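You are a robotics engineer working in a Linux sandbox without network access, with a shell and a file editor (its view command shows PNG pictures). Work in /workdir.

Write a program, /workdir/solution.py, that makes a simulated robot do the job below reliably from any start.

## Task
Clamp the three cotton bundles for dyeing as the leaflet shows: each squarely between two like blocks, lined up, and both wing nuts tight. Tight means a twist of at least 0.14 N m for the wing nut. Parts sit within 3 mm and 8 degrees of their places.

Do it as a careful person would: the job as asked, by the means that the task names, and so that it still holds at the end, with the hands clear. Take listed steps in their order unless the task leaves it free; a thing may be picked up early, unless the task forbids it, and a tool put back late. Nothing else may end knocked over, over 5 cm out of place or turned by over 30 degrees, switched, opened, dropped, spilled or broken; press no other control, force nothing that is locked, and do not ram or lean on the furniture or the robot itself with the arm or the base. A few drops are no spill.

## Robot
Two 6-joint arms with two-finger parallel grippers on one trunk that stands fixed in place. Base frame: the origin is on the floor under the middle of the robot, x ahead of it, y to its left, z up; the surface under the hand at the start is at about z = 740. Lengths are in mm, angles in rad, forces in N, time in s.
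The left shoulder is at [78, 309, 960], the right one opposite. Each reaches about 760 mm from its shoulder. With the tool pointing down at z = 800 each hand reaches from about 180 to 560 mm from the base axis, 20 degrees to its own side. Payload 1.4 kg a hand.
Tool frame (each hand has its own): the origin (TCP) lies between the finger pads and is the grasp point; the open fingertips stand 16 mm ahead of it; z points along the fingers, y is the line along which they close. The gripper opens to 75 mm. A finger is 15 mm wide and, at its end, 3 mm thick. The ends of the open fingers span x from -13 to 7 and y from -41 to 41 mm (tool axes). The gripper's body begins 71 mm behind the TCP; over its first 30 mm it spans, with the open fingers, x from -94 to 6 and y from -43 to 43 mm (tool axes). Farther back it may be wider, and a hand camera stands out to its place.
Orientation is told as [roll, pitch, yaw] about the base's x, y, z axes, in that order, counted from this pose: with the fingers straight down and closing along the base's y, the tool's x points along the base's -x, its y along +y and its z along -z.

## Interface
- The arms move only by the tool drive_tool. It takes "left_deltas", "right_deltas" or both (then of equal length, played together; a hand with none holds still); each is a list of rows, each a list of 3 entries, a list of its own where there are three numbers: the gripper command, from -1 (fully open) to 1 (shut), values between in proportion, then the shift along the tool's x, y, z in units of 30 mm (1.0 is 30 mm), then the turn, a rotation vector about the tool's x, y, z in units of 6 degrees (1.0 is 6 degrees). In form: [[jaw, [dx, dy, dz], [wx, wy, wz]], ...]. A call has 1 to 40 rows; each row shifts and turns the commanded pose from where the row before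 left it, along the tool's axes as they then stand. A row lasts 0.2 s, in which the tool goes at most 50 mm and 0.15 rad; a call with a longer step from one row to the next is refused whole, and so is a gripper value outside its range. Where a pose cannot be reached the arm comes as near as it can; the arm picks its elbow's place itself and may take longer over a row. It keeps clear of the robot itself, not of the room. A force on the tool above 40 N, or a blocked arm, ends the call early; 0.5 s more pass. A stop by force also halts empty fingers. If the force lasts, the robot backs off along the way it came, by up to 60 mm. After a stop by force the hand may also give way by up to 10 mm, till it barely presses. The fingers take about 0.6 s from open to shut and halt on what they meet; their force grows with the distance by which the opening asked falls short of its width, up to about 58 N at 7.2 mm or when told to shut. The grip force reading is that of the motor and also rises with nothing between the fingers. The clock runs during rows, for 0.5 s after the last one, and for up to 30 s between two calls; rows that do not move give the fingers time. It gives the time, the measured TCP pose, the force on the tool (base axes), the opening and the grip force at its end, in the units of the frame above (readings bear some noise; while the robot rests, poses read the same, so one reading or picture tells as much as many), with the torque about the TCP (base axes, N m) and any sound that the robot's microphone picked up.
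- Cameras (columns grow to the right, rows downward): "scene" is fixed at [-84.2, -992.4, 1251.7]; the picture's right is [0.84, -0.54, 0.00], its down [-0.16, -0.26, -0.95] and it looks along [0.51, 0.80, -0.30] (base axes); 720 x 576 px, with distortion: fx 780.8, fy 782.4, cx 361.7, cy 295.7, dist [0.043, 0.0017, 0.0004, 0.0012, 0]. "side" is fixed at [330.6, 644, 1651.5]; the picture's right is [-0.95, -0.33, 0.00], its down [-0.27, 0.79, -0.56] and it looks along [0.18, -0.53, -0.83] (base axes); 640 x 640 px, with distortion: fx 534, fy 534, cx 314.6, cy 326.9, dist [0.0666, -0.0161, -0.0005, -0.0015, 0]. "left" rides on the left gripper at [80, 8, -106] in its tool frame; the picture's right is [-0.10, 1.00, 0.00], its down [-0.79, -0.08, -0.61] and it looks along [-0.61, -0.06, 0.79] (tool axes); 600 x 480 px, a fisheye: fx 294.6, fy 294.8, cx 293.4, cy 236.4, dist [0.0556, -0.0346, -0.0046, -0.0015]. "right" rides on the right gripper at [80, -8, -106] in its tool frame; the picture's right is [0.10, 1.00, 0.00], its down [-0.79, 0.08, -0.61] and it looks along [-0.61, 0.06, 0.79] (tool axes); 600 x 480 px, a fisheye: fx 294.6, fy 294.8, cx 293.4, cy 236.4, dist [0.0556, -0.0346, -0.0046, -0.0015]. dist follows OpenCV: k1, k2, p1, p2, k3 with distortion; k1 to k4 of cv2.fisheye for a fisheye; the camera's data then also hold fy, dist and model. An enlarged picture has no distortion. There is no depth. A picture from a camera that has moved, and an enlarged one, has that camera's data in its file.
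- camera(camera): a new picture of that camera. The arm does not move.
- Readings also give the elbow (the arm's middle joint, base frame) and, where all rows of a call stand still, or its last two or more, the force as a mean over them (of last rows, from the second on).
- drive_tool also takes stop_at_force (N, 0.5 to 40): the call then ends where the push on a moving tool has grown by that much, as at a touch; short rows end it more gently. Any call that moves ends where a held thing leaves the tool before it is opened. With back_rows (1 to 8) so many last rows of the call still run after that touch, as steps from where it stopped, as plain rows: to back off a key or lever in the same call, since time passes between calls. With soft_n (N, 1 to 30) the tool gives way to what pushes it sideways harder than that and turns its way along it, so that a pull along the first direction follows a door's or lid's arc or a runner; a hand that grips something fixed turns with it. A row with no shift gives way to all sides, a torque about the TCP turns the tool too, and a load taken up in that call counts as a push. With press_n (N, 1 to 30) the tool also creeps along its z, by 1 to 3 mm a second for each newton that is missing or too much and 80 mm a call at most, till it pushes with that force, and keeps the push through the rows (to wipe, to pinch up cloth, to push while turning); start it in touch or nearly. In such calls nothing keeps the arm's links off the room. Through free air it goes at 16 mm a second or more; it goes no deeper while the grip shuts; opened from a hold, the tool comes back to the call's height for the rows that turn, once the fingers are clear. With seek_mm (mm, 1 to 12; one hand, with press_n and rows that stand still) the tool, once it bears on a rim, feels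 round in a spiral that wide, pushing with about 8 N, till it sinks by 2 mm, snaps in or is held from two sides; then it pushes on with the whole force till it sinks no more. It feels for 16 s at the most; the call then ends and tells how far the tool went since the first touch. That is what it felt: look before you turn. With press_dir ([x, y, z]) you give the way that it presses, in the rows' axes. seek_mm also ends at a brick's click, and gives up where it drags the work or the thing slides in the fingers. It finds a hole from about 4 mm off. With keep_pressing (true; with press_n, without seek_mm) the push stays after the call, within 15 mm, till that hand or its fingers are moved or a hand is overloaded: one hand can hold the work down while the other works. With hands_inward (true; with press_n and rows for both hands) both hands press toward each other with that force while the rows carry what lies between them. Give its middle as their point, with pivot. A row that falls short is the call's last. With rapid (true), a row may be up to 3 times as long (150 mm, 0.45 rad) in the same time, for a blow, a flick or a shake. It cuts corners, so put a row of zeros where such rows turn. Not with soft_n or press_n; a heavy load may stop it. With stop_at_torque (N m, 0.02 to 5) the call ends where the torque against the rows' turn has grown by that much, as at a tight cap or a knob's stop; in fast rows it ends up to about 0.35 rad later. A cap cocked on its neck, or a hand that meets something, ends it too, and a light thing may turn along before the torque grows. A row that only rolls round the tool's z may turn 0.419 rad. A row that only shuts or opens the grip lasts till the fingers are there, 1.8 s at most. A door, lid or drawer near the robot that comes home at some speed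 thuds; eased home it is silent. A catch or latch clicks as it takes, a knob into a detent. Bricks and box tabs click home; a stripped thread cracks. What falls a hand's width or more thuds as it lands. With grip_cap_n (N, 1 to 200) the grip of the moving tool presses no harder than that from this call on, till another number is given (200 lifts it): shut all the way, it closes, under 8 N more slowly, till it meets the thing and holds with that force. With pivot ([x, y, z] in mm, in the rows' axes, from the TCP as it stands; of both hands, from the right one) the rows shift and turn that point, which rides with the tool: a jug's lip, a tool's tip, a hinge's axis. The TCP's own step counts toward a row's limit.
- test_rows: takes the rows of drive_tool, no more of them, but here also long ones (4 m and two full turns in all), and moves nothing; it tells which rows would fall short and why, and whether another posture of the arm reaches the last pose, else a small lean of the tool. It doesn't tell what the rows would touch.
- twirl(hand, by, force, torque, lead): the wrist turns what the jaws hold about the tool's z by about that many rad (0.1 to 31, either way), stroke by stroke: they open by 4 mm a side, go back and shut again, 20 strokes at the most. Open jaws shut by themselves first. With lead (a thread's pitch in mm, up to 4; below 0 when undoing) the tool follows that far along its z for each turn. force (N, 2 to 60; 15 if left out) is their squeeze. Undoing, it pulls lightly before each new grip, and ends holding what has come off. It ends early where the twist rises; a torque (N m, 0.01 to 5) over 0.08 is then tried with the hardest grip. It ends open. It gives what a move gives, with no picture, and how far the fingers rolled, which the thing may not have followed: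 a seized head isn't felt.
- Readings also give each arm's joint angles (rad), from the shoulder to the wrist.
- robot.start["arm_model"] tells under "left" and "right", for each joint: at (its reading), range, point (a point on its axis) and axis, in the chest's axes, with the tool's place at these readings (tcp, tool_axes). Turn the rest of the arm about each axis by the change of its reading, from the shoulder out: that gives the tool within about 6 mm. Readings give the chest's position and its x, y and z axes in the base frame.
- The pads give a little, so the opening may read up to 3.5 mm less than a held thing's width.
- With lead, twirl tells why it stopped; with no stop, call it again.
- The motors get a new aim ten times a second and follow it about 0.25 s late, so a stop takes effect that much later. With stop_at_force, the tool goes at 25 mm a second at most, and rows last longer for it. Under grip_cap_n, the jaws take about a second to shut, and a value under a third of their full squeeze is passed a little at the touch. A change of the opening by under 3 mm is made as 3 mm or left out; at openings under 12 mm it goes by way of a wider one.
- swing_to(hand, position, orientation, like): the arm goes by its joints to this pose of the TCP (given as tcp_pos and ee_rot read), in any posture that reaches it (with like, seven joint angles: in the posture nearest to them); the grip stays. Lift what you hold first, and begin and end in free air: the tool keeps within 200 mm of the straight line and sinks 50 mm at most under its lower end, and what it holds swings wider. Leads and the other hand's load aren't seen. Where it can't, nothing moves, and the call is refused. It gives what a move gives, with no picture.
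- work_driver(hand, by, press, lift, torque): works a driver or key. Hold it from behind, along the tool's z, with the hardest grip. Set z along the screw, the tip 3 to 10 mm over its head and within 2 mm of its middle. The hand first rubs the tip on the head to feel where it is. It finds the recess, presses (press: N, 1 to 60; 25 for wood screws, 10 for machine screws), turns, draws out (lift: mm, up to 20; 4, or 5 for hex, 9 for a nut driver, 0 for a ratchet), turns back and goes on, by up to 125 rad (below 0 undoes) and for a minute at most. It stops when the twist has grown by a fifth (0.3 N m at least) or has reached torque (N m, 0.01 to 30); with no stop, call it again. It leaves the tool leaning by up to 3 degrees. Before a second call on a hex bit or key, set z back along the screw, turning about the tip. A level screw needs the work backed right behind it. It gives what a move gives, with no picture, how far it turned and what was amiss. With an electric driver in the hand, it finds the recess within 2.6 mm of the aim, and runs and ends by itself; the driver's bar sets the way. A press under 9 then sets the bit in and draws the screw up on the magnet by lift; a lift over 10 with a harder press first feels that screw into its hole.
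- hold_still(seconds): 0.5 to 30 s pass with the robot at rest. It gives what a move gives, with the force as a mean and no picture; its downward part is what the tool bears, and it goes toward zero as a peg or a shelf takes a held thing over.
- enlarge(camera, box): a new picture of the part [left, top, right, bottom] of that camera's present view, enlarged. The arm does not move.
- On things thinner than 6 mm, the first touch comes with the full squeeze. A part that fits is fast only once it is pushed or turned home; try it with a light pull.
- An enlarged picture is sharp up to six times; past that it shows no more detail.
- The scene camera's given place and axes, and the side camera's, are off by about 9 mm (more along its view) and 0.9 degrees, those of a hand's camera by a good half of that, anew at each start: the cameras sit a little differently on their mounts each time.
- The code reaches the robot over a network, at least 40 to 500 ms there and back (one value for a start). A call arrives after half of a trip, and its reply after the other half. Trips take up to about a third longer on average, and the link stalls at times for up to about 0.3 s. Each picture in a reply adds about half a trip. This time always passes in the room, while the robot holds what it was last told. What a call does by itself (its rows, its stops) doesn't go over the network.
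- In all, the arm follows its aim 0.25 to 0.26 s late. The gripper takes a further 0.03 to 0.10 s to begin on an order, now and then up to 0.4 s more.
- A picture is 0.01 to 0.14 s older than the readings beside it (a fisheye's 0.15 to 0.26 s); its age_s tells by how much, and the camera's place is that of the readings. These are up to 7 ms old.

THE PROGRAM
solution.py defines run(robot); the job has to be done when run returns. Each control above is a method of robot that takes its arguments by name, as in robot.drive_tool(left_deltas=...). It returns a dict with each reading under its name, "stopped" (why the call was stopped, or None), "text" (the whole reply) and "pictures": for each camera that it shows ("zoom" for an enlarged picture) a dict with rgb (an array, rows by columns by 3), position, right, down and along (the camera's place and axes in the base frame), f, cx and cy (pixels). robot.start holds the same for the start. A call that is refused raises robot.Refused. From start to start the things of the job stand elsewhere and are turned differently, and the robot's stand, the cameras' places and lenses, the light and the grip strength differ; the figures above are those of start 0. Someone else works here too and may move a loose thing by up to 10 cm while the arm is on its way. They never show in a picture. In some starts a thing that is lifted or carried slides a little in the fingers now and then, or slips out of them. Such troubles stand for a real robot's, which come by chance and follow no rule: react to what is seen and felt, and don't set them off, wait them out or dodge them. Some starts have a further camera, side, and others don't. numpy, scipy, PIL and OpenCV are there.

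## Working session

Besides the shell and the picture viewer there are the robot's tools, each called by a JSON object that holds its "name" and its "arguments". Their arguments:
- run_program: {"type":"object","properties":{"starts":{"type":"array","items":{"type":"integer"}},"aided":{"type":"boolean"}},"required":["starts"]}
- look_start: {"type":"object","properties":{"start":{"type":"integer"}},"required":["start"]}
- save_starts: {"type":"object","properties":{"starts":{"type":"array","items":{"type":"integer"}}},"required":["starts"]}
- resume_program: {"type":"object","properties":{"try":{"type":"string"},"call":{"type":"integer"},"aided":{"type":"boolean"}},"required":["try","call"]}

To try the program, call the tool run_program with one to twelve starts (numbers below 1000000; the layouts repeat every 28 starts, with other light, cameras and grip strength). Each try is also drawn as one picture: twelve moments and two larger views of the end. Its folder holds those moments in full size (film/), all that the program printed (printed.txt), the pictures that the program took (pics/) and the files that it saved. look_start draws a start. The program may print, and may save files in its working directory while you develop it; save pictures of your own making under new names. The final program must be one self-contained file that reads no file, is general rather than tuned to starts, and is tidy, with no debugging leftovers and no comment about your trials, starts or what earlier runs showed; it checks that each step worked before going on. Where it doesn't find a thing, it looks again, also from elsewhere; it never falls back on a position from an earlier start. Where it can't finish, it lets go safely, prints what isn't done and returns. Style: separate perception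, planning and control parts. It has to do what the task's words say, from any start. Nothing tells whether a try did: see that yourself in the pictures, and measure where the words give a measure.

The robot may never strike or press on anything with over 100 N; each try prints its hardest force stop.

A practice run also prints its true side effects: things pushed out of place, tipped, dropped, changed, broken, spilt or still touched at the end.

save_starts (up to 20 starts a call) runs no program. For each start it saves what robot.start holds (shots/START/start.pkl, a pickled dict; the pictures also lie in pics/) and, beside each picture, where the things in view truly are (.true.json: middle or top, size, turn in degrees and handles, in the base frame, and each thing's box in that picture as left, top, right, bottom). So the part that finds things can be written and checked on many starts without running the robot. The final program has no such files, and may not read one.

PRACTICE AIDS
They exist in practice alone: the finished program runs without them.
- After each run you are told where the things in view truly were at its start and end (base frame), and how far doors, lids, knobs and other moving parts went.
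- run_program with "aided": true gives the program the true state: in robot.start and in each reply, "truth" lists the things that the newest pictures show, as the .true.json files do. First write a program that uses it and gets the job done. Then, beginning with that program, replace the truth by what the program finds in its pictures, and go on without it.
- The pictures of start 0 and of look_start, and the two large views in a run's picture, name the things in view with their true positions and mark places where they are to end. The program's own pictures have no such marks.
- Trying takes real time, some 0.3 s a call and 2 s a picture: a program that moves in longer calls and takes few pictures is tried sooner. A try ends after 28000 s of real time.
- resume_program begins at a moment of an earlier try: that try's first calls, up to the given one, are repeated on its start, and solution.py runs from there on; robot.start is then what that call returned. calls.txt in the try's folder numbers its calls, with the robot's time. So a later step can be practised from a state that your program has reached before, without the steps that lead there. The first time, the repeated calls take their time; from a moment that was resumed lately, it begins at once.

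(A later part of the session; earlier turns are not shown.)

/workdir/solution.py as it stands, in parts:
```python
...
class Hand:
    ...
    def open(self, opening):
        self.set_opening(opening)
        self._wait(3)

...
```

```bash
cd /workdir && export OMP_NUM_THREADS=1 OPENBLAS_NUM_THREADS=1 && cat dev/build.py && cp -r dev dev_bak_048 && python dev/build.py && wc -l solution.py && python -c "import ast;ast.parse(open('solution.py').read())" && ls runs | tail -5
```

```text
"""build.py [final] [main=FILE] [resume=STATE.pkl]"""
import glob,sys,base64,os
d=os.path.dirname(os.path.abspath(__file__)); a=dict((x.split('=')+[1])[:2] for x in sys.argv[1:])
s=''.join(open(f).read() for f in sorted(glob.glob(d+'/p[0-9]_*.py')))
import re
s=re.sub(r'\n{4,}','\n\n\n',s)
if 'final' in a:
    s=re.sub(r'(?m)^ +log\(.*\n','',s); assert not re.search(r'\b(_fmt|_abs|_err|log)\(',s.replace('math.log(',''))
if 'final' not in a:
    s+=open(d+'/tail.py').read()
    if 'resume' in a: s+='RESUME = %r\n'%base64.b64encode(open(a['resume'],'rb').read()).decode()
    if 'main' in a: s+=open(a['main']).read()+'\nMAIN = main\n'
compile(s,'solution.py','exec'); open(d+'/../solution.py','w').write(s); print(len(s.split('\n')),'lines')
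2326 lines
2325 solution.py
047_start71
047_start73
047_start75
047_start79
047_start94
```

{"name": "run_program", "arguments": {"starts": [60,57,56,66,61,63], "aided": true}}

```text
start 60: the program ran to its end; ended at 1563 s after 827 calls; force stops 0; side effects: none; picture: runs/048_start60/film.png
truly, at the start (base frame, mm): dye clamp base middle [475.0, 152.0, 784.0], turned -74.0 degrees; round resist block middle [421.0, 408.0, 748.0], turned -65.0 degrees; round resist block middle [487.0, 374.0, 748.0], turned -110.0 degrees; folded cotton bundle middle [708.0, 18.0, 750.0], turned -122.0 degrees; square resist block middle [398.0, 480.0, 748.0], turned 69.0 degrees; square resist block middle [573.0, 513.0, 748.0], turned -88.0 degrees; folded cotton bundle middle [612.0, -104.0, 750.0], turned -14.0 degrees; triangle resist block middle [470.0, 595.0, 748.0], turned -88.0 degrees; triangle resist block middle [623.0, 329.0, 748.0], turned -105.0 degrees; folded cotton bundle middle [558.0, -210.0, 750.0], turned -127.0 degrees; clamp bar middle [701.0, 370.0, 746.0], turned 86.0 degrees; wing nut middle [418.0, -95.0, 750.0], turned -155.0 degrees; wing nut middle [467.0, -147.0, 750.0], turned -55.0 degrees
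truly, at the end (base frame, mm): dye clamp base middle [422.0, 167.0, 784.0], turned -88.0 degrees; round resist block middle [418.0, 242.0, 796.0], turned -41.0 degrees; round resist block middle [419.0, 243.0, 760.0], turned 168.0 degrees; folded cotton bundle middle [425.0, 92.0, 778.0], turned -177.0 degrees; square resist block middle [421.0, 167.0, 760.0], turned 2.0 degrees; square resist block middle [422.0, 167.0, 796.0], turned -88.0 degrees; folded cotton bundle middle [422.0, 168.0, 778.0], turned 92.0 degrees; triangle resist block middle [418.0, 85.0, 760.0], turned 153.0 degrees; triangle resist block middle [427.0, 93.0, 796.0], turned -87.0 degrees; folded cotton bundle middle [419.0, 243.0, 778.0], turned 92.0 degrees; clamp bar middle [422.0, 168.0, 810.0], turned -88.0 degrees; wing nut middle [417.0, 297.0, 826.0], turned -74.0 degrees; wing nut middle [427.0, 37.0, 826.0], turned 17.0 degrees; centre medallion middle [505.0, -665.0, 744.0], turned -90.0 degrees; red fabric petal middle [451.0, -765.0, 746.0], turned -88.0 degrees
The three bundles are clamped and both wing nuts are tight.
ro(-0 -0|0) sq(-0 -1|0) tr(0 0|1) bu(-0 -0|0) bu(-1 0|0) bu(-1 0|1) ro(1 -1|-0) sq(0 0|0) tr(-2 0|1) ba(-1 0|0) nu(-0 -0|826) nu(0 0|826)
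calls 827 sim 1562.8 cpu 244 missing []

start 57: the program ran to its end; ended at 1776 s after 921 calls; force stops 0; side effects: none; picture: runs/048_start57/film.png
truly, at the start (base frame, mm): dye clamp base middle [596.0, -214.0, 784.0], turned -74.0 degrees; round resist block middle [405.0, 373.0, 748.0], turned -85.0 degrees; round resist block middle [464.0, 436.0, 748.0], turned -112.0 degrees; folded cotton bundle middle [456.0, -95.0, 750.0], turned -14.0 degrees; square resist block middle [317.0, 445.0, 748.0], turned -74.0 degrees; square resist block middle [478.0, 568.0, 748.0], turned 135.0 degrees; folded cotton bundle middle [441.0, -198.0, 750.0], turned -99.0 degrees; triangle resist block middle [329.0, 545.0, 748.0], turned -87.0 degrees; triangle resist block middle [352.0, 297.0, 748.0], turned -97.0 degrees; folded cotton bundle middle [402.0, -313.0, 750.0], turned -114.0 degrees; clamp bar middle [585.0, 261.0, 746.0], turned 90.0 degrees; wing nut middle [297.0, -98.0, 750.0], turned -144.0 degrees; wing nut middle [358.0, -92.0, 750.0], turned -89.0 degrees
truly, at the end (base frame, mm): dye clamp base middle [461.0, -180.0, 784.0], turned -84.0 degrees; round resist block middle [452.0, -104.0, 760.0], turned 179.0 degrees; round resist block middle [451.0, -106.0, 796.0], turned 169.0 degrees; folded cotton bundle middle [451.0, -106.0, 778.0], turned 7.0 degrees; square resist block middle [460.0, -180.0, 760.0], turned 97.0 degrees; square resist block middle [461.0, -180.0, 796.0], turned -83.0 degrees; folded cotton bundle middle [461.0, -181.0, 778.0], turned -84.0 degrees; triangle resist block middle [472.0, -255.0, 796.0], turned -83.0 degrees; triangle resist block middle [462.0, -251.0, 760.0], turned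 36.0 degrees; folded cotton bundle middle [470.0, -254.0, 778.0], turned -173.0 degrees; clamp bar middle [461.0, -179.0, 810.0], turned 97.0 degrees; wing nut middle [446.0, -51.0, 826.0], turned -14.0 degrees; wing nut middle [475.0, -309.0, 826.0], turned -14.0 degrees; centre medallion middle [405.0, -715.0, 744.0], turned -90.0 degrees
The three bundles are clamped and both wing nuts are tight.
ro(-1 -1|0) sq(-0 -1|1) tr(0 1|0) bu(1 -2|1) bu(1 -0|0) bu(-1 1|1) ro(1 -2|0) sq(-0 -0|1) tr(-0 1|1) ba(-1 0|1) nu(0 -1|826) nu(-0 0|826)
calls 921 sim 1775.8 cpu 260 missing []

start 56: the program ran to its end; ended at 1531 s after 778 calls; force stops 0; side effects: none; picture: runs/048_start56/film.png
truly, at the start (base frame, mm): dye clamp base middle [471.0, 164.0, 784.0], turned 112.0 degrees; round resist block middle [446.0, 381.0, 748.0], turned -107.0 degrees; round resist block middle [591.0, 423.0, 748.0], turned -81.0 degrees; folded cotton bundle middle [555.0, -46.0, 750.0], turned -11.0 degrees; square resist block middle [373.0, 444.0, 748.0], turned -38.0 degrees; square resist block middle [584.0, 513.0, 748.0], turned -95.0 degrees; folded cotton bundle middle [499.0, -128.0, 750.0], turned -88.0 degrees; triangle resist block middle [433.0, 502.0, 748.0], turned -84.0 degrees; triangle resist block middle [624.0, 249.0, 748.0], turned -71.0 degrees; folded cotton bundle middle [565.0, -320.0, 750.0], turned -94.0 degrees; clamp bar middle [661.0, -140.0, 746.0], turned 95.0 degrees; wing nut middle [393.0, -43.0, 750.0], turned 12.0 degrees; wing nut middle [355.0, -219.0, 750.0], turned -27.0 degrees
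truly, at the end (base frame, mm): dye clamp base middle [416.0, 205.0, 784.0], turned 107.0 degrees; round resist block middle [438.0, 132.0, 760.0], turned -175.0 degrees; round resist block middle [437.0, 132.0, 796.0], turned -128.0 degrees; folded cotton bundle middle [393.0, 277.0, 778.0], turned -73.0 degrees; square resist block middle [415.0, 204.0, 760.0], turned -73.0 degrees; square resist block middle [416.0, 203.0, 796.0], turned -74.0 degrees; folded cotton bundle middle [414.0, 204.0, 778.0], turned -73.0 degrees; triangle resist block middle [401.0, 274.0, 760.0], turned -133.0 degrees; triangle resist block middle [398.0, 283.0, 796.0], turned -13.0 degrees; folded cotton bundle middle [437.0, 131.0, 778.0], turned -72.0 degrees; clamp bar middle [415.0, 204.0, 810.0], turned -73.0 degrees; wing nut middle [454.0, 80.0, 826.0], turned 143.0 degrees; wing nut middle [377.0, 329.0, 826.0], turned -26.0 degrees; centre medallion middle [455.0, -715.0, 744.0], turned -90.0 degrees; red fabric petal middle [401.0, -815.0, 746.0], turned -88.0 degrees
The three bundles are clamped and both wing nuts are tight.
ro(-0 0|0) sq(-1 1|0) tr(-0 1|-0) bu(-1 2|1) bu(-0 2|0) bu(-0 1|0) ro(0 1|0) sq(-2 1|-1) tr(-2 2|0) ba(-1 1|0) nu(-1 0|826) nu(-0 1|826)
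calls 778 sim 1530.8 cpu 232 missing []

start 66: the program ran to its end; ended at 1330 s after 710 calls; force stops 0; side effects: none; picture: runs/048_start66/film.png
truly, at the start (base frame, mm): dye clamp base middle [455.0, 288.0, 784.0], turned 136.0 degrees; round resist block middle [439.0, 466.0, 748.0], turned 171.0 degrees; round resist block middle [632.0, 566.0, 748.0], turned -55.0 degrees; folded cotton bundle middle [513.0, 8.0, 750.0], turned -91.0 degrees; square resist block middle [434.0, 554.0, 748.0], turned -80.0 degrees; square resist block middle [566.0, 652.0, 748.0], turned -119.0 degrees; folded cotton bundle middle [601.0, -49.0, 750.0], turned -118.0 degrees; triangle resist block middle [522.0, 540.0, 748.0], turned -85.0 degrees; triangle resist block middle [547.0, 462.0, 748.0], turned -94.0 degrees; folded cotton bundle middle [420.0, -217.0, 750.0], turned 93.0 degrees; clamp bar middle [662.0, 233.0, 746.0], turned -91.0 degrees; wing nut middle [384.0, 70.0, 750.0], turned 154.0 degrees; wing nut middle [420.0, -79.0, 750.0], turned -73.0 degrees
truly, at the end (base frame, mm): dye clamp base middle [448.0, 307.0, 784.0], turned 123.0 degrees; round resist block middle [490.0, 243.0, 760.0], turned -167.0 degrees; round resist block middle [489.0, 244.0, 796.0], turned -116.0 degrees; folded cotton bundle middle [488.0, 244.0, 778.0], turned -147.0 degrees; square resist block middle [448.0, 307.0, 760.0], turned -57.0 degrees; square resist block middle [449.0, 306.0, 796.0], turned -147.0 degrees; folded cotton bundle middle [406.0, 371.0, 778.0], turned -147.0 degrees; triangle resist block middle [416.0, 370.0, 760.0], turned -117.0 degrees; triangle resist block middle [415.0, 369.0, 796.0], turned -117.0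 degrees; folded cotton bundle middle [449.0, 307.0, 778.0], turned 123.0 degrees; clamp bar middle [448.0, 307.0, 810.0], turned 123.0 degrees; wing nut middle [377.0, 416.0, 826.0], turned -84.0 degrees; wing nut middle [520.0, 199.0, 826.0], turned -17.0 degrees; centre medallion middle [455.0, -615.0, 744.0], turned -90.0 degrees; red fabric petal middle [401.0, -715.0, 746.0], turned -88.0 degrees; blue fabric petal middle [506.0, -716.0, 746.0], turned -79.0 degrees
The three bundles are clamped and both wing nuts are tight.
ro(-1 -0|0) sq(0 0|0) tr(-0 -0|-0) bu(1 1|0) bu(-1 -1|0) bu(1 0|0) ro(1 -0|0) sq(-1 -0|0) tr(-1 1|-0) ba(0 0|0) nu(0 -2|826) nu(0 0|826)
calls 710 sim 1329.8 cpu 206 missing []

start 61: the program ran to its end; ended at 1311 s after 664 calls; force stops 0; side effects: none; picture: runs/048_start61/film.png
truly, at the start (base frame, mm): dye clamp base middle [361.0, 117.0, 784.0], turned -116.0 degrees; round resist block middle [311.0, 328.0, 748.0], turned -59.0 degrees; round resist block middle [478.0, 478.0, 748.0], turned -82.0 degrees; folded cotton bundle middle [477.0, -81.0, 750.0], turned -86.0 degrees; square resist block middle [288.0, 395.0, 748.0], turned -84.0 degrees; square resist block middle [401.0, 486.0, 748.0], turned -80.0 degrees; folded cotton bundle middle [392.0, -142.0, 750.0], turned -109.0 degrees; triangle resist block middle [323.0, 502.0, 748.0], turned 93.0 degrees; triangle resist block middle [374.0, 329.0, 748.0], turned -84.0 degrees; folded cotton bundle middle [535.0, -304.0, 750.0], turned -95.0 degrees; clamp bar middle [531.0, 146.0, 746.0], turned 99.0 degrees; wing nut middle [324.0, -123.0, 750.0], turned -108.0 degrees; wing nut middle [415.0, -236.0, 750.0], turned -37.0 degrees
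truly, at the end (base frame, mm): dye clamp base middle [370.0, 110.0, 784.0], turned -121.0 degrees; round resist block middle [409.0, 175.0, 760.0], turned -167.0 degrees; round resist block middle [408.0, 175.0, 796.0], turned -117.0 degrees; folded cotton bundle middle [331.0, 43.0, 778.0], turned -30.0 degrees; square resist block middle [370.0, 109.0, 796.0], turned 150.0 degrees; square resist block middle [370.0, 109.0, 760.0], turned -121.0 degrees; folded cotton bundle middle [409.0, 175.0, 778.0], turned -31.0 degrees; triangle resist block middle [327.0, 52.0, 796.0], turned -1.0 degrees; triangle resist block middle [322.0, 43.0, 760.0], turned 119.0 degrees; folded cotton bundle middle [370.0, 109.0, 778.0], turned -30.0 degrees; clamp bar middle [370.0, 109.0, 810.0], turned -121.0 degrees; wing nut middle [436.0, 221.0, 826.0], turned -97.0 degrees; wing nut middle [303.0, -2.0, 826.0], turned 23.0 degrees; centre medallion middle [355.0, -715.0, 744.0], turned -90.0 degrees; red fabric petal middle [301.0, -815.0, 746.0], turned -88.0 degrees
The three bundles are clamped and both wing nuts are tight.
ro(0 -0|0) sq(1 1|0) tr(1 0|0) bu(0 -0|0) bu(1 1|1) bu(2 1|1) ro(1 -1|0) sq(1 1|1) tr(1 0|0) ba(1 1|0) nu(1 -1|826) nu(1 0|826)
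calls 664 sim 1310.3 cpu 178 missing []

start 63: the program ran to its end; ended at 1255 s after 659 calls; force stops 0; side effects: none; picture: runs/048_start63/film.png
truly, at the start (base frame, mm): dye clamp base middle [445.0, 219.0, 784.0], turned 77.0 degrees; round resist block middle [299.0, 427.0, 748.0], turned -97.0 degrees; round resist block middle [449.0, 488.0, 748.0], turned -133.0 degrees; folded cotton bundle middle [539.0, -17.0, 750.0], turned -28.0 degrees; square resist block middle [270.0, 492.0, 748.0], turned -49.0 degrees; square resist block middle [501.0, 591.0, 748.0], turned 49.0 degrees; folded cotton bundle middle [450.0, -48.0, 750.0], turned -62.0 degrees; triangle resist block middle [421.0, 618.0, 748.0], turned -56.0 degrees; triangle resist block middle [364.0, 425.0, 748.0], turned -73.0 degrees; folded cotton bundle middle [438.0, -232.0, 750.0], turned -90.0 degrees; clamp bar middle [581.0, 341.0, 746.0], turned -93.0 degrees; wing nut middle [369.0, -64.0, 750.0], turned -64.0 degrees; wing nut middle [319.0, -66.0, 750.0], turned -71.0 degrees
truly, at the end (base frame, mm): dye clamp base middle [441.0, 216.0, 784.0], turned 76.0 degrees; round resist block middle [422.0, 143.0, 796.0], turned -153.0 degrees; round resist block middle [422.0, 143.0, 760.0], turned -110.0 degrees; folded cotton bundle middle [441.0, 217.0, 778.0], turned -14.0 degrees; square resist block middle [441.0, 217.0, 796.0], turned 166.0 degrees; square resist block middle [441.0, 217.0, 760.0], turned -14.0 degrees; folded cotton bundle middle [421.0, 143.0, 778.0], turned -105.0 degrees; triangle resist block middle [468.0, 293.0, 760.0], turned -45.0 degrees; triangle resist block middle [467.0, 294.0, 796.0], turned -45.0 degrees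; folded cotton bundle middle [460.0, 291.0, 778.0], turned 75.0 degrees; clamp bar middle [441.0, 217.0, 810.0], turned -104.0 degrees; wing nut middle [474.0, 342.0, 826.0], turned -20.0 degrees; wing nut middle [409.0, 90.0, 826.0], turned -108.0 degrees; centre medallion middle [355.0, -665.0, 744.0], turned -90.0 degrees; red fabric petal middle [301.0, -765.0, 746.0], turned -88.0 degrees; blue fabric petal middle [406.0, -766.0, 746.0], turned -79.0 degrees
The three bundles are clamped and both wing nuts are tight.
ro(1 1|-0) sq(1 0|0) tr(-0 -0|-1) bu(0 2|-1) bu(1 0|0) bu(1 -0|-1) ro(1 1|-0) sq(1 0|0) tr(1 1|-1) ba(1 0|0) nu(0 1|826) nu(0 -2|826)
calls 659 sim 1255.0 cpu 191 missing []
```

```bash
cd /workdir/dev && export OMP_NUM_THREADS=1 OPENBLAS_NUM_THREADS=1 && cat rock.py | head -50; for r in 60 57 56 66 61 63; do python rock.py 048_start$r 2>&1 | tail -4; done
```

```text
from fitview import *
import re
for run in sorted(sum([glob.glob(f'/workdir/runs/{r}*') for r in sys.argv[1:]],[])):
    TT=pickle.load(open(run+'/truths.pkl','rb'))
    if len(TT)<6: continue
    L=open(run+'/log.txt').read().split('\n')
    def offs(T):
        g=lambda n:[t for t in T if n in t['name'].split()]
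        b=g('base')[0]; R=rotation((0,0,-b['yaw']*DEG))
        cen=lambda t:np.array(t['centre'],float)-6.25*('triangle' in t['name'])*heading((t['yaw']+90)*DEG)
        return np.mean([(R@(cen(max(g(n),key=lambda t:t['centre'][2]))-cen(min(g(n),key=lambda t:t['centre'][2]))))[:2] for n in('round','square','triangle')],0),R
    out=[]
    for (c0,T0),(c1,T1) in zip(TT[-3:-1],TT[-2:]):
        Ts=[];Fs=[];G=[]
        for l in L:
            m=re.match(r'\[(\d+) .*drive_tool (\w+) (\d+) (\S+ \S+)?.*F \[(.*?)\] T \[(.*?)\]',l)
            if m and c0<int(m[1])<c1:
                if 'stop_at_torque' in l and int(m[3])>20: Ts.append(eval(m[6])); Fs.append(eval(m[5])); arm=m[2]
                if 'grip_cap' in l: G.append(eval(m[6]))
        (a,R),(b,_)=offs(T0),offs(T1)
        Tm=R@np.mean(Ts,0)
        out.append('%s Tend(%5.2f %5.2f) |T|%.2f |Tgrip|%.2f Fz %4.1f creep(%4.1f %4.1f)'%(arm[0],Tm[0],Tm[1],np.linalg.norm(np.array(Ts)[:,:2],axis=1).mean(),np.linalg.norm(np.array(G)[:,:2],axis=1).mean(),np.mean(Fs,0)[2],*(b-a)))
    print(os.path.basename(run),' | '.join(out))
048_start60 l Tend(-0.17 -0.01) |T|0.17 |Tgrip|0.06 Fz  0.4 creep(-0.4 -0.3) | l Tend( 0.01 -0.05) |T|0.09 |Tgrip|0.08 Fz  0.2 creep(-0.4 -0.3)
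048_start57 r Tend(-0.15 -0.04) |T|0.16 |Tgrip|0.06 Fz  0.7 creep( 0.2 -0.2) | r Tend(-0.14  0.03) |T|0.15 |Tgrip|0.06 Fz  0.2 creep( 0.1 -0.2)
048_start56 l Tend( 0.11 -0.15) |T|0.20 |Tgrip|0.08 Fz  0.9 creep(-0.5  0.0) | l Tend( 0.12 -0.01) |T|0.12 |Tgrip|0.07 Fz  0.3 creep(-0.0  0.2)
048_start66 l Tend( 0.21 -0.25) |T|0.33 |Tgrip|0.06 Fz  1.3 creep( 0.0  0.0) | l Tend( 0.18 -0.06) |T|0.20 |Tgrip|0.08 Fz  2.3 creep(-0.4  0.6)
048_start61 l Tend(-0.18 -0.09) |T|0.20 |Tgrip|0.06 Fz  0.7 creep(-0.0 -0.1) | l Tend( 0.07 -0.07) |T|0.12 |Tgrip|0.10 Fz  0.3 creep( 0.5 -0.4)
048_start63 l Tend(-0.01  0.01) |T|0.06 |Tgrip|0.09 Fz  0.6 creep(-0.1  0.3) | l Tend( 0.16  0.04) |T|0.18 |Tgrip|0.05 Fz  1.0 creep(-0.1  0.3)
```

```bash
cd /workdir/dev && cat p7_job.py
```

```text
# ======================================================================================
# The job
# ======================================================================================

# Poses for looking over the table: azimuth to the arm's own side, radius, height, pitch.
LOOKOUTS = [(-22, 340, 930, 15), (-22, 460, 910, 15), (15, 400, 930, 15), (-45, 400, 900, 15),
            (0, 270, 900, 8), (35, 330, 900, 15), (0, 500, 880, 22)]
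TRIES = 10
JUST_SET = spread(1.5, 1.5, 2.5, 2.5)
JOGGED = spread(0.7, 0.1, 0.05, 0.3)
STACKED = spread(1.5, 0.25, 0.3, 2.5)
SEATED = spread(0.35, 0.2, 0.2, 0.2)
DRAGGED = spread(4, 0.1, 0.05, 1.8)
MOST_STROKES = 30
ARM_STIFFNESS = 4.6                      # N to a millimetre of bending that the readings do not show
TIGHT, AMPLY_TIGHT = 0.14, 0.26          # N m


class Unfinished(Exception):
    """The job cannot be brought to its end."""


@dataclass
class Slot:
    """A place on the base, and the part that has been brought there."""
    label: str
    shape: Shape
    place: np.ndarray
    tolerance: float = 2.0               # how far off the part may lie; it widens with each attempt
    lead: float = 0.0                    # how far beyond the place it is laid, as seen from the arm
    part: Part = None
    attempts: int = 0
    tight: bool = False

    @property
    def is_pocket(self):
        return self.place[2, 3] < BOARD_TOP


def leaflet_slots():
    """The places in the order in which the leaflet fills them."""
    def blocks(label, z, **limits):
        return [Slot(f'{label} {shape.name} block', shape, shift(*POCKETS[shape.name], z), **limits) for shape in BLOCKS]

    bundles = [Slot(f'bundle on the {name} block', BUNDLE, shift(x, 0, POCKET_FLOOR + 16), 1.4)
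               for name, (x, _) in POCKETS.items()]
    bar = Slot('bar', BAR, shift(z=POCKET_FLOOR + 52))
    nuts = [Slot(f'wing nut by the {name} blocks', NUT, shift(x, 0, BAR_TOP)) for name, x in zip(('round', 'triangle'), STUDS)]
    # The bar may carry the upper blocks along by the play of its holes, toward the arm that turns the nuts.
    upper = blocks('upper', POCKET_FLOOR + 36, tolerance=0.9, lead=0.7)
    return blocks('lower', POCKET_FLOOR) + bundles + upper + [bar] + nuts


class Job:
    def __init__(self, robot):
        self.scene = Scene(robot)
        self.base = self.scene.base
        self.planner = Planner(self.scene)
        self.hands = {arm: Hand(robot, self.planner, arm) for arm in self.scene.arms}
        self.slots = leaflet_slots()
        self.taken_from = None

    def hand_for(self, arm):
        """This arm's hand, once the other one is out of its way."""
        for other, hand in self.hands.items():
            if other is not arm and not hand.parked():
                hand.park()
        return self.hands[arm]

    # ---------------------------------------------------------------- looking

    def look_from(self, arm, azimuth, radius, z, pitch):
        hand = self.hand_for(arm)
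        azimuth *= DEG * arm.side
        hand.set_opening(WIDEST_OPENING)
        hand.travel(tool_pose(arm.point(azimuth, radius, z), azimuth, pitch * DEG))
        if not arm.calibrated:
            self.scene.calibrate_camera(arm)
        self.scene.scan(arm)

    def search(self):
        """Look from one place after another until every part is found."""
        for lookout, arm in itertools.product(LOOKOUTS, self.scene.arms):
            if not self.scene.missing():
                return
            self.look_from(arm, *lookout)

    def survey(self):
        for arm in self.scene.arms:
            self.scene.calibrate_camera(arm)
            self.scene.scan(arm)
        for arm, lookout in itertools.product(self.scene.arms, LOOKOUTS[:3]):
            self.look_from(arm, *lookout)
        self.search()
        for arm in self.scene.arms:
            arm.errors.loosen(0.2 * ARM_ERRORS)
        return True

    def inspect(self, arm, part):
        """Measure a part that the hand stands over."""
        (part if part.holder is None else self.base).local.loosen(NUDGED)
        seen = part in self.scene.scan(arm)
        if part.found and (part.holder is not None or part.shape is NUT):
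            seen = self.scene.measure_closely(arm, part)
        if not seen:
            part.put(None, part.pose, ON_TABLE)
            part.found = False
            raise Trouble(f'the {part.shape.name} is not where it was')

    def check_hold(self, arm, part):
        """Measure how the part sits in the fingers."""
        if not self.scene.measure_closely(arm, part):
            part.local.loosen(2 * part.play())
            if not self.scene.measure(self.scene.wide_view(arm), part):
                raise Trouble(f'the {part.shape.name} is not seen in the hand')

    # ---------------------------------------------------------------- taking and setting down

    def stand_over(self, hand, part, grasp):
        """Bring the tool by sight to above a pose that is given in the part's frame; gives that pose."""
        planned = part.pose
        tool = planned @ grasp
        for _ in range(3):
            hand.travel(shift(z=LOOK_HEIGHT) @ tool)
            self.inspect(hand.arm, part)
            aimed, tool = tool, part.shape.turned_like(part.pose, planned) @ grasp
            change = twist_between(aimed, tool)
            if length(change[:3]) > 30 or length(change[3:]) > 0.3:
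                break
            if length(change[:3]) < 2.5:
                return tool
        raise Trouble(f'the {part.shape.name} has moved')

    def take(self, part, move):
        hand, grip = self.hand_for(move.arm), GRIPS[part.shape.name]
        self.planner.failed_grasps.append(part.pose @ move.grasp)
        hand.set_opening(grip.opening)
        tool = self.stand_over(hand, part, move.grasp)
        if self.planner.clearance(gripper_shape(grip.opening), tool, part) < 0.5:
            raise Trouble(f'no room to take the {part.shape.name}')
        hand.drive([tool], speed=SLOW)
        if abs(hand.close(grip.force) - grip.width + 1) > 5:
            raise Trouble(f'the fingers missed the {part.shape.name}')
        self.planner.failed_grasps.pop()
        if part.holder is None:
            self.taken_from = flat_on_table(part.pose)
        part.put(hand.arm, part.pose, spread(1.5, 0.5, 1.5, 2))
        if part.shape is BAR:
            part.local.reset(squared_in_jaws(part.local.value), 0.6 * part.play())
        hand.rise(LOOK_HEIGHT)

    def let_go(self, hand, part, holder):
        part.put(holder, part.pose, JUST_SET)
        hand.open(GRIPS[part.shape.name].release)
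        hand.rise(LOOK_HEIGHT)

    def set_down(self, part, goal):
        """Set a held part on the table."""
        hand = self.hands[part.holder]
        goal = self.planner.best_turn(hand.arm, part, goal, inverse(part.local.value))[1]
        hand.travel(shift(z=LOOK_HEIGHT) @ goal @ inverse(part.local.value))
        self.scene.scan(hand.arm)
        self.check_hold(hand.arm, part)
        hand.touch_down(goal @ inverse(part.local.value))
        self.let_go(hand, part, None)
        part.put(None, flat_on_table(part.pose), NUDGED)

    def draw_in(self, part, arm, tools):
        """Press on the part's top with the shut fingers, and draw it along."""
        hand, planned = self.hand_for(arm), part.position
        hand.set_opening(GRIPS[part.shape.name].opening)
        self.stand_over(hand, part, inverse(part.pose) @ tools[0])
        tools = [shift(*part.position - planned) @ tool for tool in tools]
        hand.close(20)
        step = apply(hand.drag(tools), SHUT_TIPS).mean(0) - apply(tools[0], SHUT_TIPS).mean(0)
        part.put(None, shift(*step[:2]) @ part.pose, spread(8, 0.3, 0.3, 10))
        hand.rise(LOOK_HEIGHT)
        hand.open(WIDEST_OPENING)
        self.inspect(arm, part)

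    def bring(self, part, receiver, final_goal=None, kept_free=()):
        """Bring a part to where the receiving arm can take it, or a step nearer to that."""
        if move := self.planner.relay(part, receiver, final_goal, kept_free):
            self.take(part, move)
            self.set_down(part, move.goal)
        elif way := self.planner.drag(part, receiver):
            self.draw_in(part, *way)
        else:
            raise Trouble(f'no way to move the {part.shape.name}')

    # ---------------------------------------------------------------- the base

    def slide_base(self, path):
        move = self.planner.stud_grasp(path)
        if move is None:
            raise Trouble('no stud is within reach')
        hand = self.hand_for(move.arm)
        hand.set_opening(40)
        hand.drive([self.stand_over(hand, self.base, move.grasp)], speed=SLOW)
        if not 2 < hand.close(STUD_GRIP.force) < 9:
            raise Trouble('the fingers missed the stud')
        hand.drive([place @ move.grasp for place in path], speed=SLOW)
        self.base.put(None, path[-1], spread(8, 0.3, 0.3, 8))
        hand.open(40)
        hand.rise(LOOK_HEIGHT + 20)
        self.inspect(hand.arm, self.base)

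    def position_base(self, leeway=0):
        """One step toward having the base where an arm reaches all of it; tells whether it is there."""
        if not self.base.found:
            raise Trouble('the base is not found')
        if self.planner.stretch(self.planner.builder(self.base.pose), self.base.pose)[0] <= leeway:
            return True
        path, in_way = self.planner.base_move()
        if in_way:
            self.bring(in_way[0], self.planner.builder(path[-1]), kept_free=[(BASE, place) for place in path])
        elif path:
            self.slide_base(path)
        return path is None

    # ---------------------------------------------------------------- stacking

    def sight(self, arm, part):
        """Measure both the held part and the base."""
        self.base.local.loosen(JOGGED)
        part.local.loosen(0.3 * IN_FINGERS)
        if part.shape is NUT:
            self.scene.measure_clamp(arm)
            return self.scene.measure_stud(arm, part)
        seen = any(other is self.base or other.settled for other in self.scene.scan(arm))
        self.check_hold(arm, part)
        return seen

    def line_up(self, hand, part, place, within, rounds=5):
        """Bring the held part by sight to a place in the base's frame."""
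        for _ in range(rounds):
            hand.travel(self.base.pose @ place @ inverse(part.local.value))
            if not self.sight(hand.arm, part) and within > 2:
                self.base.found = False
                raise Trouble('the base is not where it was')
            miss = twist_between(self.base.pose @ place, part.pose)
            log('  line_up', _fmt(miss))
            if length(miss[:2]) < within and 20 * abs(miss[5]) < within:
                return

    def aim(self, slot):
        """Where in the base's frame the slot's part is to be laid."""
        azimuth = self.planner.builder(self.base.pose).polar(self.base.position)[0]
        return shift(*slot.lead * heading(azimuth - yaw_of(self.base.pose))) @ slot.place

    def insert(self, part, slot):
        hand = self.hands[part.holder]
        goal = self.planner.best_turn(hand.arm, part, self.base.pose @ self.aim(slot), inverse(part.local.value))[1]
        place = inverse(self.base.pose) @ goal
        self.line_up(hand, part, shift(z=35) @ place, 6)
        if slot.is_pocket:
            self.line_up(hand, part, shift(z=10) @ place, 0.5)
            hand.drive([self.base.pose @ shift(z=-0.5) @ place @ inverse(part.local.value)], speed=CREEP)
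        else:
            self.line_up(hand, part, shift(z=16) @ place, 2)
            self.line_up(hand, part, shift(z=1.5) @ place, 0.6 * slot.tolerance, rounds=8)
        log('  down', _fmt(twist_between(self.base.pose @ place, part.pose)))
        self.let_go(hand, part, self.base)
        if not slot.is_pocket:
            part.local.reset(level_pose(*part.local.value[:2, 3], place[2, 3], yaw_of(part.local.value)), STACKED)
        self.inspect(hand.arm, part)

    def watch(self, hand, stands, bar):
        """Measure the bar and the base from each stand; gives where its holes are from the studs' tips."""
        self.base.local.loosen(0.5 * JOGGED)
        bar.local.loosen(0.3 * bar.play())
        if isinstance(bar.holder, Arm):
            bar.holder.drift.loosen(0.5 * DRIFT)
        seen = False
        for stand in sorted(stands, key=lambda stand: length((stand - hand.arm.pose)[:3, 3])):
            if length((stand - hand.arm.pose)[:3, 3]) > 15:
                hand.travel(stand)
            seen |= self.scene.measure_ends(hand.arm, bar)
        if not seen:
            raise Trouble('the bar is not seen over the base')
        holes = apply(inverse(self.base.pose) @ bar.pose, [(x, 0, 0) for x in STUDS])
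        misses = holes[np.argsort(holes[:, 0])] - [(x, 0, STUD_TOP) for x in STUDS]
        log('  watch', misses[0], misses[1], _err(self, bar)[-45:])
        return misses

    def fit_bar(self, bar, slot):
        hand = self.hands[bar.holder]
        goal = self.planner.best_turn(hand.arm, bar, self.base.pose @ slot.place, inverse(bar.local.value))[1]
        turned = pose((inverse(self.base.pose) @ goal)[:3, :3])

        def over_studs(first, second):
            """The tool's pose at which the holes are so high over the studs' tips."""
            lean = shift(z=STUD_TOP + (first + second) / 2) @ turn(y=(first - second) / (STUDS[1] - STUDS[0]))
            return self.base.pose @ lean @ turned @ inverse(bar.local.value)

        def engage(end, *heights):
            hand.drive([over_studs(*heights)], speed=CREEP)
            for width in (3.0, 4.5, None):
                if watch()[end, 2] < -2.8:
                    return True
                if width:
                    hand.stir(over_studs(*heights), width)
            return False

        hand.travel(over_studs(22, 28))
        watcher = next(other for other in self.hands.values() if other is not hand)
        watcher.set_opening(WIDEST_OPENING)
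        watch = functools.partial(self.watch, watcher, self.planner.watch_poses(watcher.arm, hand.arm, over_studs(8, 8)), bar)
        for _ in range(4):
            watch()
            for _ in range(3):
                hand.travel(over_studs(4, 10))
                if np.abs((watch() - [(0, 0, 4), (0, 0, 10)]) * (1, 1, 0.5)).max() < 1.0:
                    break
            if engage(0, -5, 3) and engage(1, -7, -5):
                hand.drive([over_studs(-12, -12)], speed=CREEP)
                if watch()[:, 2].max() < -8:
                    break
            hand.rise(30, CREEP)
        else:
            raise Trouble('the bar does not go over the studs')
        hand.drive([over_studs(*[slot.place[2, 3] - STUD_TOP - 0.5] * 2)], speed=CREEP)
        self.let_go(hand, bar, self.base)
        watch()

    def sits(self, part, slot):
        if part.shape is NUT:
            return part.holder is self.base
        miss = twist_between(slot.shape.turned_like(self.aim(slot), part.local.value), part.local.value)
        log('  sits', slot.label, _fmt(miss))
        allowed = min(slot.tolerance + 0.2 * (slot.attempts - 1), 2.4)
        return length(miss[:2]) < allowed and abs(miss[2]) < 2.5 and length(miss[3:5]) < 3.5 * DEG and abs(miss[5]) < 4 * DEG

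    def fill(self, slot):
        """One step toward having a part in the slot; tells whether it is there."""
        if not self.position_base(leeway=12 if slot.shape is not NUT else math.inf):
            return False
        used = [other.part for other in self.slots if other is not slot]
        parts = [part for part in self.scene.standing(*used) if part.shape is slot.shape]
        parts = [part for part in parts if part.holder is self.base] or parts
        if not parts:
            raise Trouble(f'no {slot.shape.name} is found')
        goal = self.base.pose @ slot.place
        moves = [(self.planner.direct(part, goal), part) for part in parts]
        moves = [(move, part) for move, part in moves if move]
        if not moves:
            part = min(parts, key=lambda part: min(arm.polar(part.position)[1] for arm in self.scene.arms))
            self.bring(part, self.planner.builder(self.base.pose), goal)
            return False
        move, part = min(moves, key=lambda option: option[0].cost)
        self.take(part, move)
        self.check_hold(move.arm, part)
        slot.attempts += 1
        {BAR: self.fit_bar, NUT: self.start_nut}.get(part.shape, self.insert)(part, slot)
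        if not self.sits(part, slot):
            return False
        slot.part, part.settled = part, part.shape is not NUT
        if slot.is_pocket or part.shape is BAR:
            part.local.reset(slot.shape.turned_like(slot.place, part.local.value), SEATED)
        return True

    # ---------------------------------------------------------------- the nuts

    def height_on_base(self, part):
        return apply(inverse(self.base.pose), part.position)[2]

    def is_on_stud(self, hand, nut):
        """Whether the pressed nut has sunk over the stud's tip, allowing for the give of the arm."""
        give = max(0.0, hand.reply[hand.arm.name + '_force'][2]) / ARM_STIFFNESS
        self.base.local.loosen(DRAGGED)
        self.sight(hand.arm, nut)
        log('  pressed', _abs(shift(z=-STUD_TOP) @ inverse(self.base.pose) @ nut.pose), 'give %.1f' % give)
        return self.height_on_base(nut) + give < STUD_TOP - 2

    def start_nut(self, nut, slot):
        """Set the held nut on its stud and give it its first half turn."""
        hand, tip = self.hands[nut.holder], shift(slot.place[0, 3], 0, STUD_TOP)
        for _ in range(4):
            room = self.planner.stroke_room(hand.arm, self.base.pose @ tip @ inverse(nut.local.value))
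            place = tip @ turn(z=2 * STROKE_END - room)
            self.line_up(hand, nut, shift(z=30) @ place, 6)
            self.line_up(hand, nut, shift(z=12) @ place, 0.6)
            with contextlib.suppress(Trouble):
                hand.drive([self.base.pose @ shift(z=-2.5) @ place @ inverse(nut.local.value)], speed=CREEP)
            turned = sum(hand.screw(nut.position, angle * DEG, advance)[0] for angle, advance in ((60, 0.5), (50, 3), (70, 1)))
            if self.is_on_stud(hand, nut):
                break
            # The nut stays pressed while it is turned back, so that one which is wedged cannot swing the clamp round.
            hand.screw(nut.position, -turned, 0)
            hand.rise(25, CREEP)
            self.base.local.loosen(2 * DRAGGED)
        else:
            raise Trouble('the nut does not go on the stud')
        on_base = inverse(self.base.pose) @ nut.pose
        self.let_go(hand, nut, self.base)
        nut.local.reset(level_pose(tip[0, 3], 0, on_base[2, 3], yaw_of(on_base)), spread(0.2, 1.5, 0.5, 4))

    def follow_nut(self, arm, nut):
        """Measure a nut on its stud, and the clamp, which may have been dragged or turned."""
        nut.local.loosen(spread(0, 0.2, 0, 6))
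        self.base.local.loosen(DRAGGED)
        if not self.scene.measure_stud(arm, nut):
            self.base.local.loosen(4 * DRAGGED)
            if not (self.scene.measure_clamp(arm) and self.scene.measure_stud(arm, nut)):
                raise Trouble('the nut is not seen on its stud')
        log('  nut', _abs(nut.local.value), 'base', _abs(self.base.pose))

    def grip_nut(self, hand, nut, grasp):
        """Open the fingers, turn them back round the nut, and grip it for a new stroke.

        Looking from both ends of the stroke tells how the hand's axis leans from the stud's.
        """
        arm, grip = hand.arm, GRIPS['nut']
        hand.open(grip.release)
        self.follow_nut(arm, nut)
        hand.drive(self.planner.sweep(arm, arm.pose, self.planner.stroke_start(arm, nut.pose, grasp)))
        self.follow_nut(arm, nut)
        hand.drive([NUT.turned_like(nut.pose, arm.pose @ inverse(grasp)) @ grasp], speed=CREEP)
        if abs(hand.close(grip.force) - grip.width + 1) > 3:
            raise Trouble('the fingers missed the wings')

    def turn_nut(self, hand, nut, home, torques):
        """One stroke, in smaller steps the nearer the nut is to tight; tells whether it came tight.

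        The loose clamp slips on the table at about 0.25 N m, so a nut that turns the clamp along is tight too.
        A hand that keeps pulling one way rocks the clamp till the stacks creep, so the stroke draws toward home.
        """
        clamp_yaw, step = yaw_of(self.base.pose), math.pi
        hub, aim = apply(inverse(hand.arm.pose), nut.position), nut.position[:2]
        homeward = unit(home - aim) * min(1.2 * length(home - aim), 3.0)
        while (room := self.planner.stroke_room(hand.arm, hand.arm.pose)) > 3 * DEG:
            bearing = torques[-1] - np.median(torques) > 0.07
            if self.height_on_base(nut) < BAR_TOP + 2 or step < math.pi:
                step = 3 * DEG if bearing else 12 * DEG
            angle, axis = min(step, room), apply(hand.arm.pose, hub)
            aim = aim + homeward * angle / math.pi
            turned, torque = hand.screw(axis, angle, THREAD_PITCH * angle / (2 * math.pi) + 0.25 * bearing, aim - axis[:2])
            if abs(hand.arm.opening - GRIPS['nut'].width) > 4:
                raise Trouble('the wings slipped out of the fingers')
            nut.local.value = nut.local.value @ level_pose(0, 0, -THREAD_PITCH * turned / (2 * math.pi), -turned)
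            torques.append(torque)
            held_up = turned < angle - 4 * DEG
            if torque > 0.11 or held_up:
                self.follow_nut(hand.arm, nut)
                twist = torque - np.median(torques)
                log('  twist %.2f' % twist, 'along %.1f' % (wrap(clamp_yaw - yaw_of(self.base.pose)) / DEG))
                if self.height_on_base(nut) < BAR_TOP + 3 and (
                        twist > AMPLY_TIGHT or torque > TIGHT and wrap(clamp_yaw - yaw_of(self.base.pose)) > 2.5 * DEG):
                    return True
                if held_up and step < math.pi:
                    raise Trouble('the hand is held up')
                step = min(step, 12 * DEG) if held_up else step
        return False

    def tighten(self, slot):
        """Screw the nut down stroke by stroke until it is tight."""
        nut, move = slot.part, self.planner.turning(slot.part)
        if move is None:
            raise Trouble('the nut is out of reach')
        hand, torques = self.hand_for(move.arm), [0.03]
        hand.set_opening(GRIPS['nut'].release)
        hand.travel(shift(z=30) @ self.planner.stroke_start(hand.arm, nut.pose, move.grasp))
        self.follow_nut(hand.arm, nut)
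        home = nut.position[:2]
        for _ in range(MOST_STROKES):
            self.grip_nut(hand, nut, move.grasp)
            if self.turn_nut(hand, nut, home, torques):
                hand.open(GRIPS['nut'].release)
                hand.rise(LOOK_HEIGHT)
                slot.tight = True
                return True
        raise Trouble('the nut does not come tight')

    # ---------------------------------------------------------------- the whole

    def empty_hands(self):
        """Put back what the hands hold, and note what they have lost."""
        for arm, hand in self.hands.items():
            for part in self.scene.parts:
                if part.holder is arm and abs(arm.opening - GRIPS[part.shape.name].width) < 6:
                    self.set_down(part, self.taken_from)
                elif part.holder is arm:
                    part.put(None, flat_on_table(part.pose), ON_TABLE)
                    part.found = False
            if hand.jaw > 0.99:
                hand.open(min(WIDEST_OPENING, arm.opening + 14))

    def recover(self, afresh):
        """Empty the hands, and find what is missing, or else everything afresh."""
        self.empty_hands()
        if afresh:
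            self.scene.forget()
        for arm, hand in self.hands.items():
            if arm.pose[2, 3] < TABLE_Z + 130 and self.scene.missing():
                hand.rise(TABLE_Z + 140 - arm.pose[2, 3], FAST)
                self.scene.scan(arm)
        self.search()

    def persist(self, step, *arguments):
        """Repeat a step until it tells that it is done."""
        trouble = None
        for count in range(TRIES):
            try:
                if trouble:
                    self.recover(afresh=count in (4, 7))
                trouble = None
                if step(*arguments):
                    return
            except Trouble as error:
                trouble = error
        raise Unfinished(trouble or 'a step did not work out')

    def stand_back(self):
        with contextlib.suppress(Trouble):
            self.empty_hands()
        for hand in self.hands.values():
            with contextlib.suppress(Trouble):
                hand.park()

    def run(self):
        try:
            self.persist(self.survey)
            self.persist(self.position_base)
            for slot in self.slots:
                self.persist(self.fill, slot)
            for slot in self.slots[-2:]:
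                self.persist(self.tighten, slot)
        except Unfinished as reason:
            print(f'Stopped: {reason}.')
        self.stand_back()
        undone = [f'the {slot.label} is not in place' for slot in self.slots if slot.part is None]
        undone += [f'the {slot.label} is not tight' for slot in self.slots[-2:] if not slot.tight]
        print('Not done: ' + '; '.join(undone) + '.' if undone else 'The three bundles are clamped and both wing nuts are tight.')


def run(robot):
    Job(robot).run()
```

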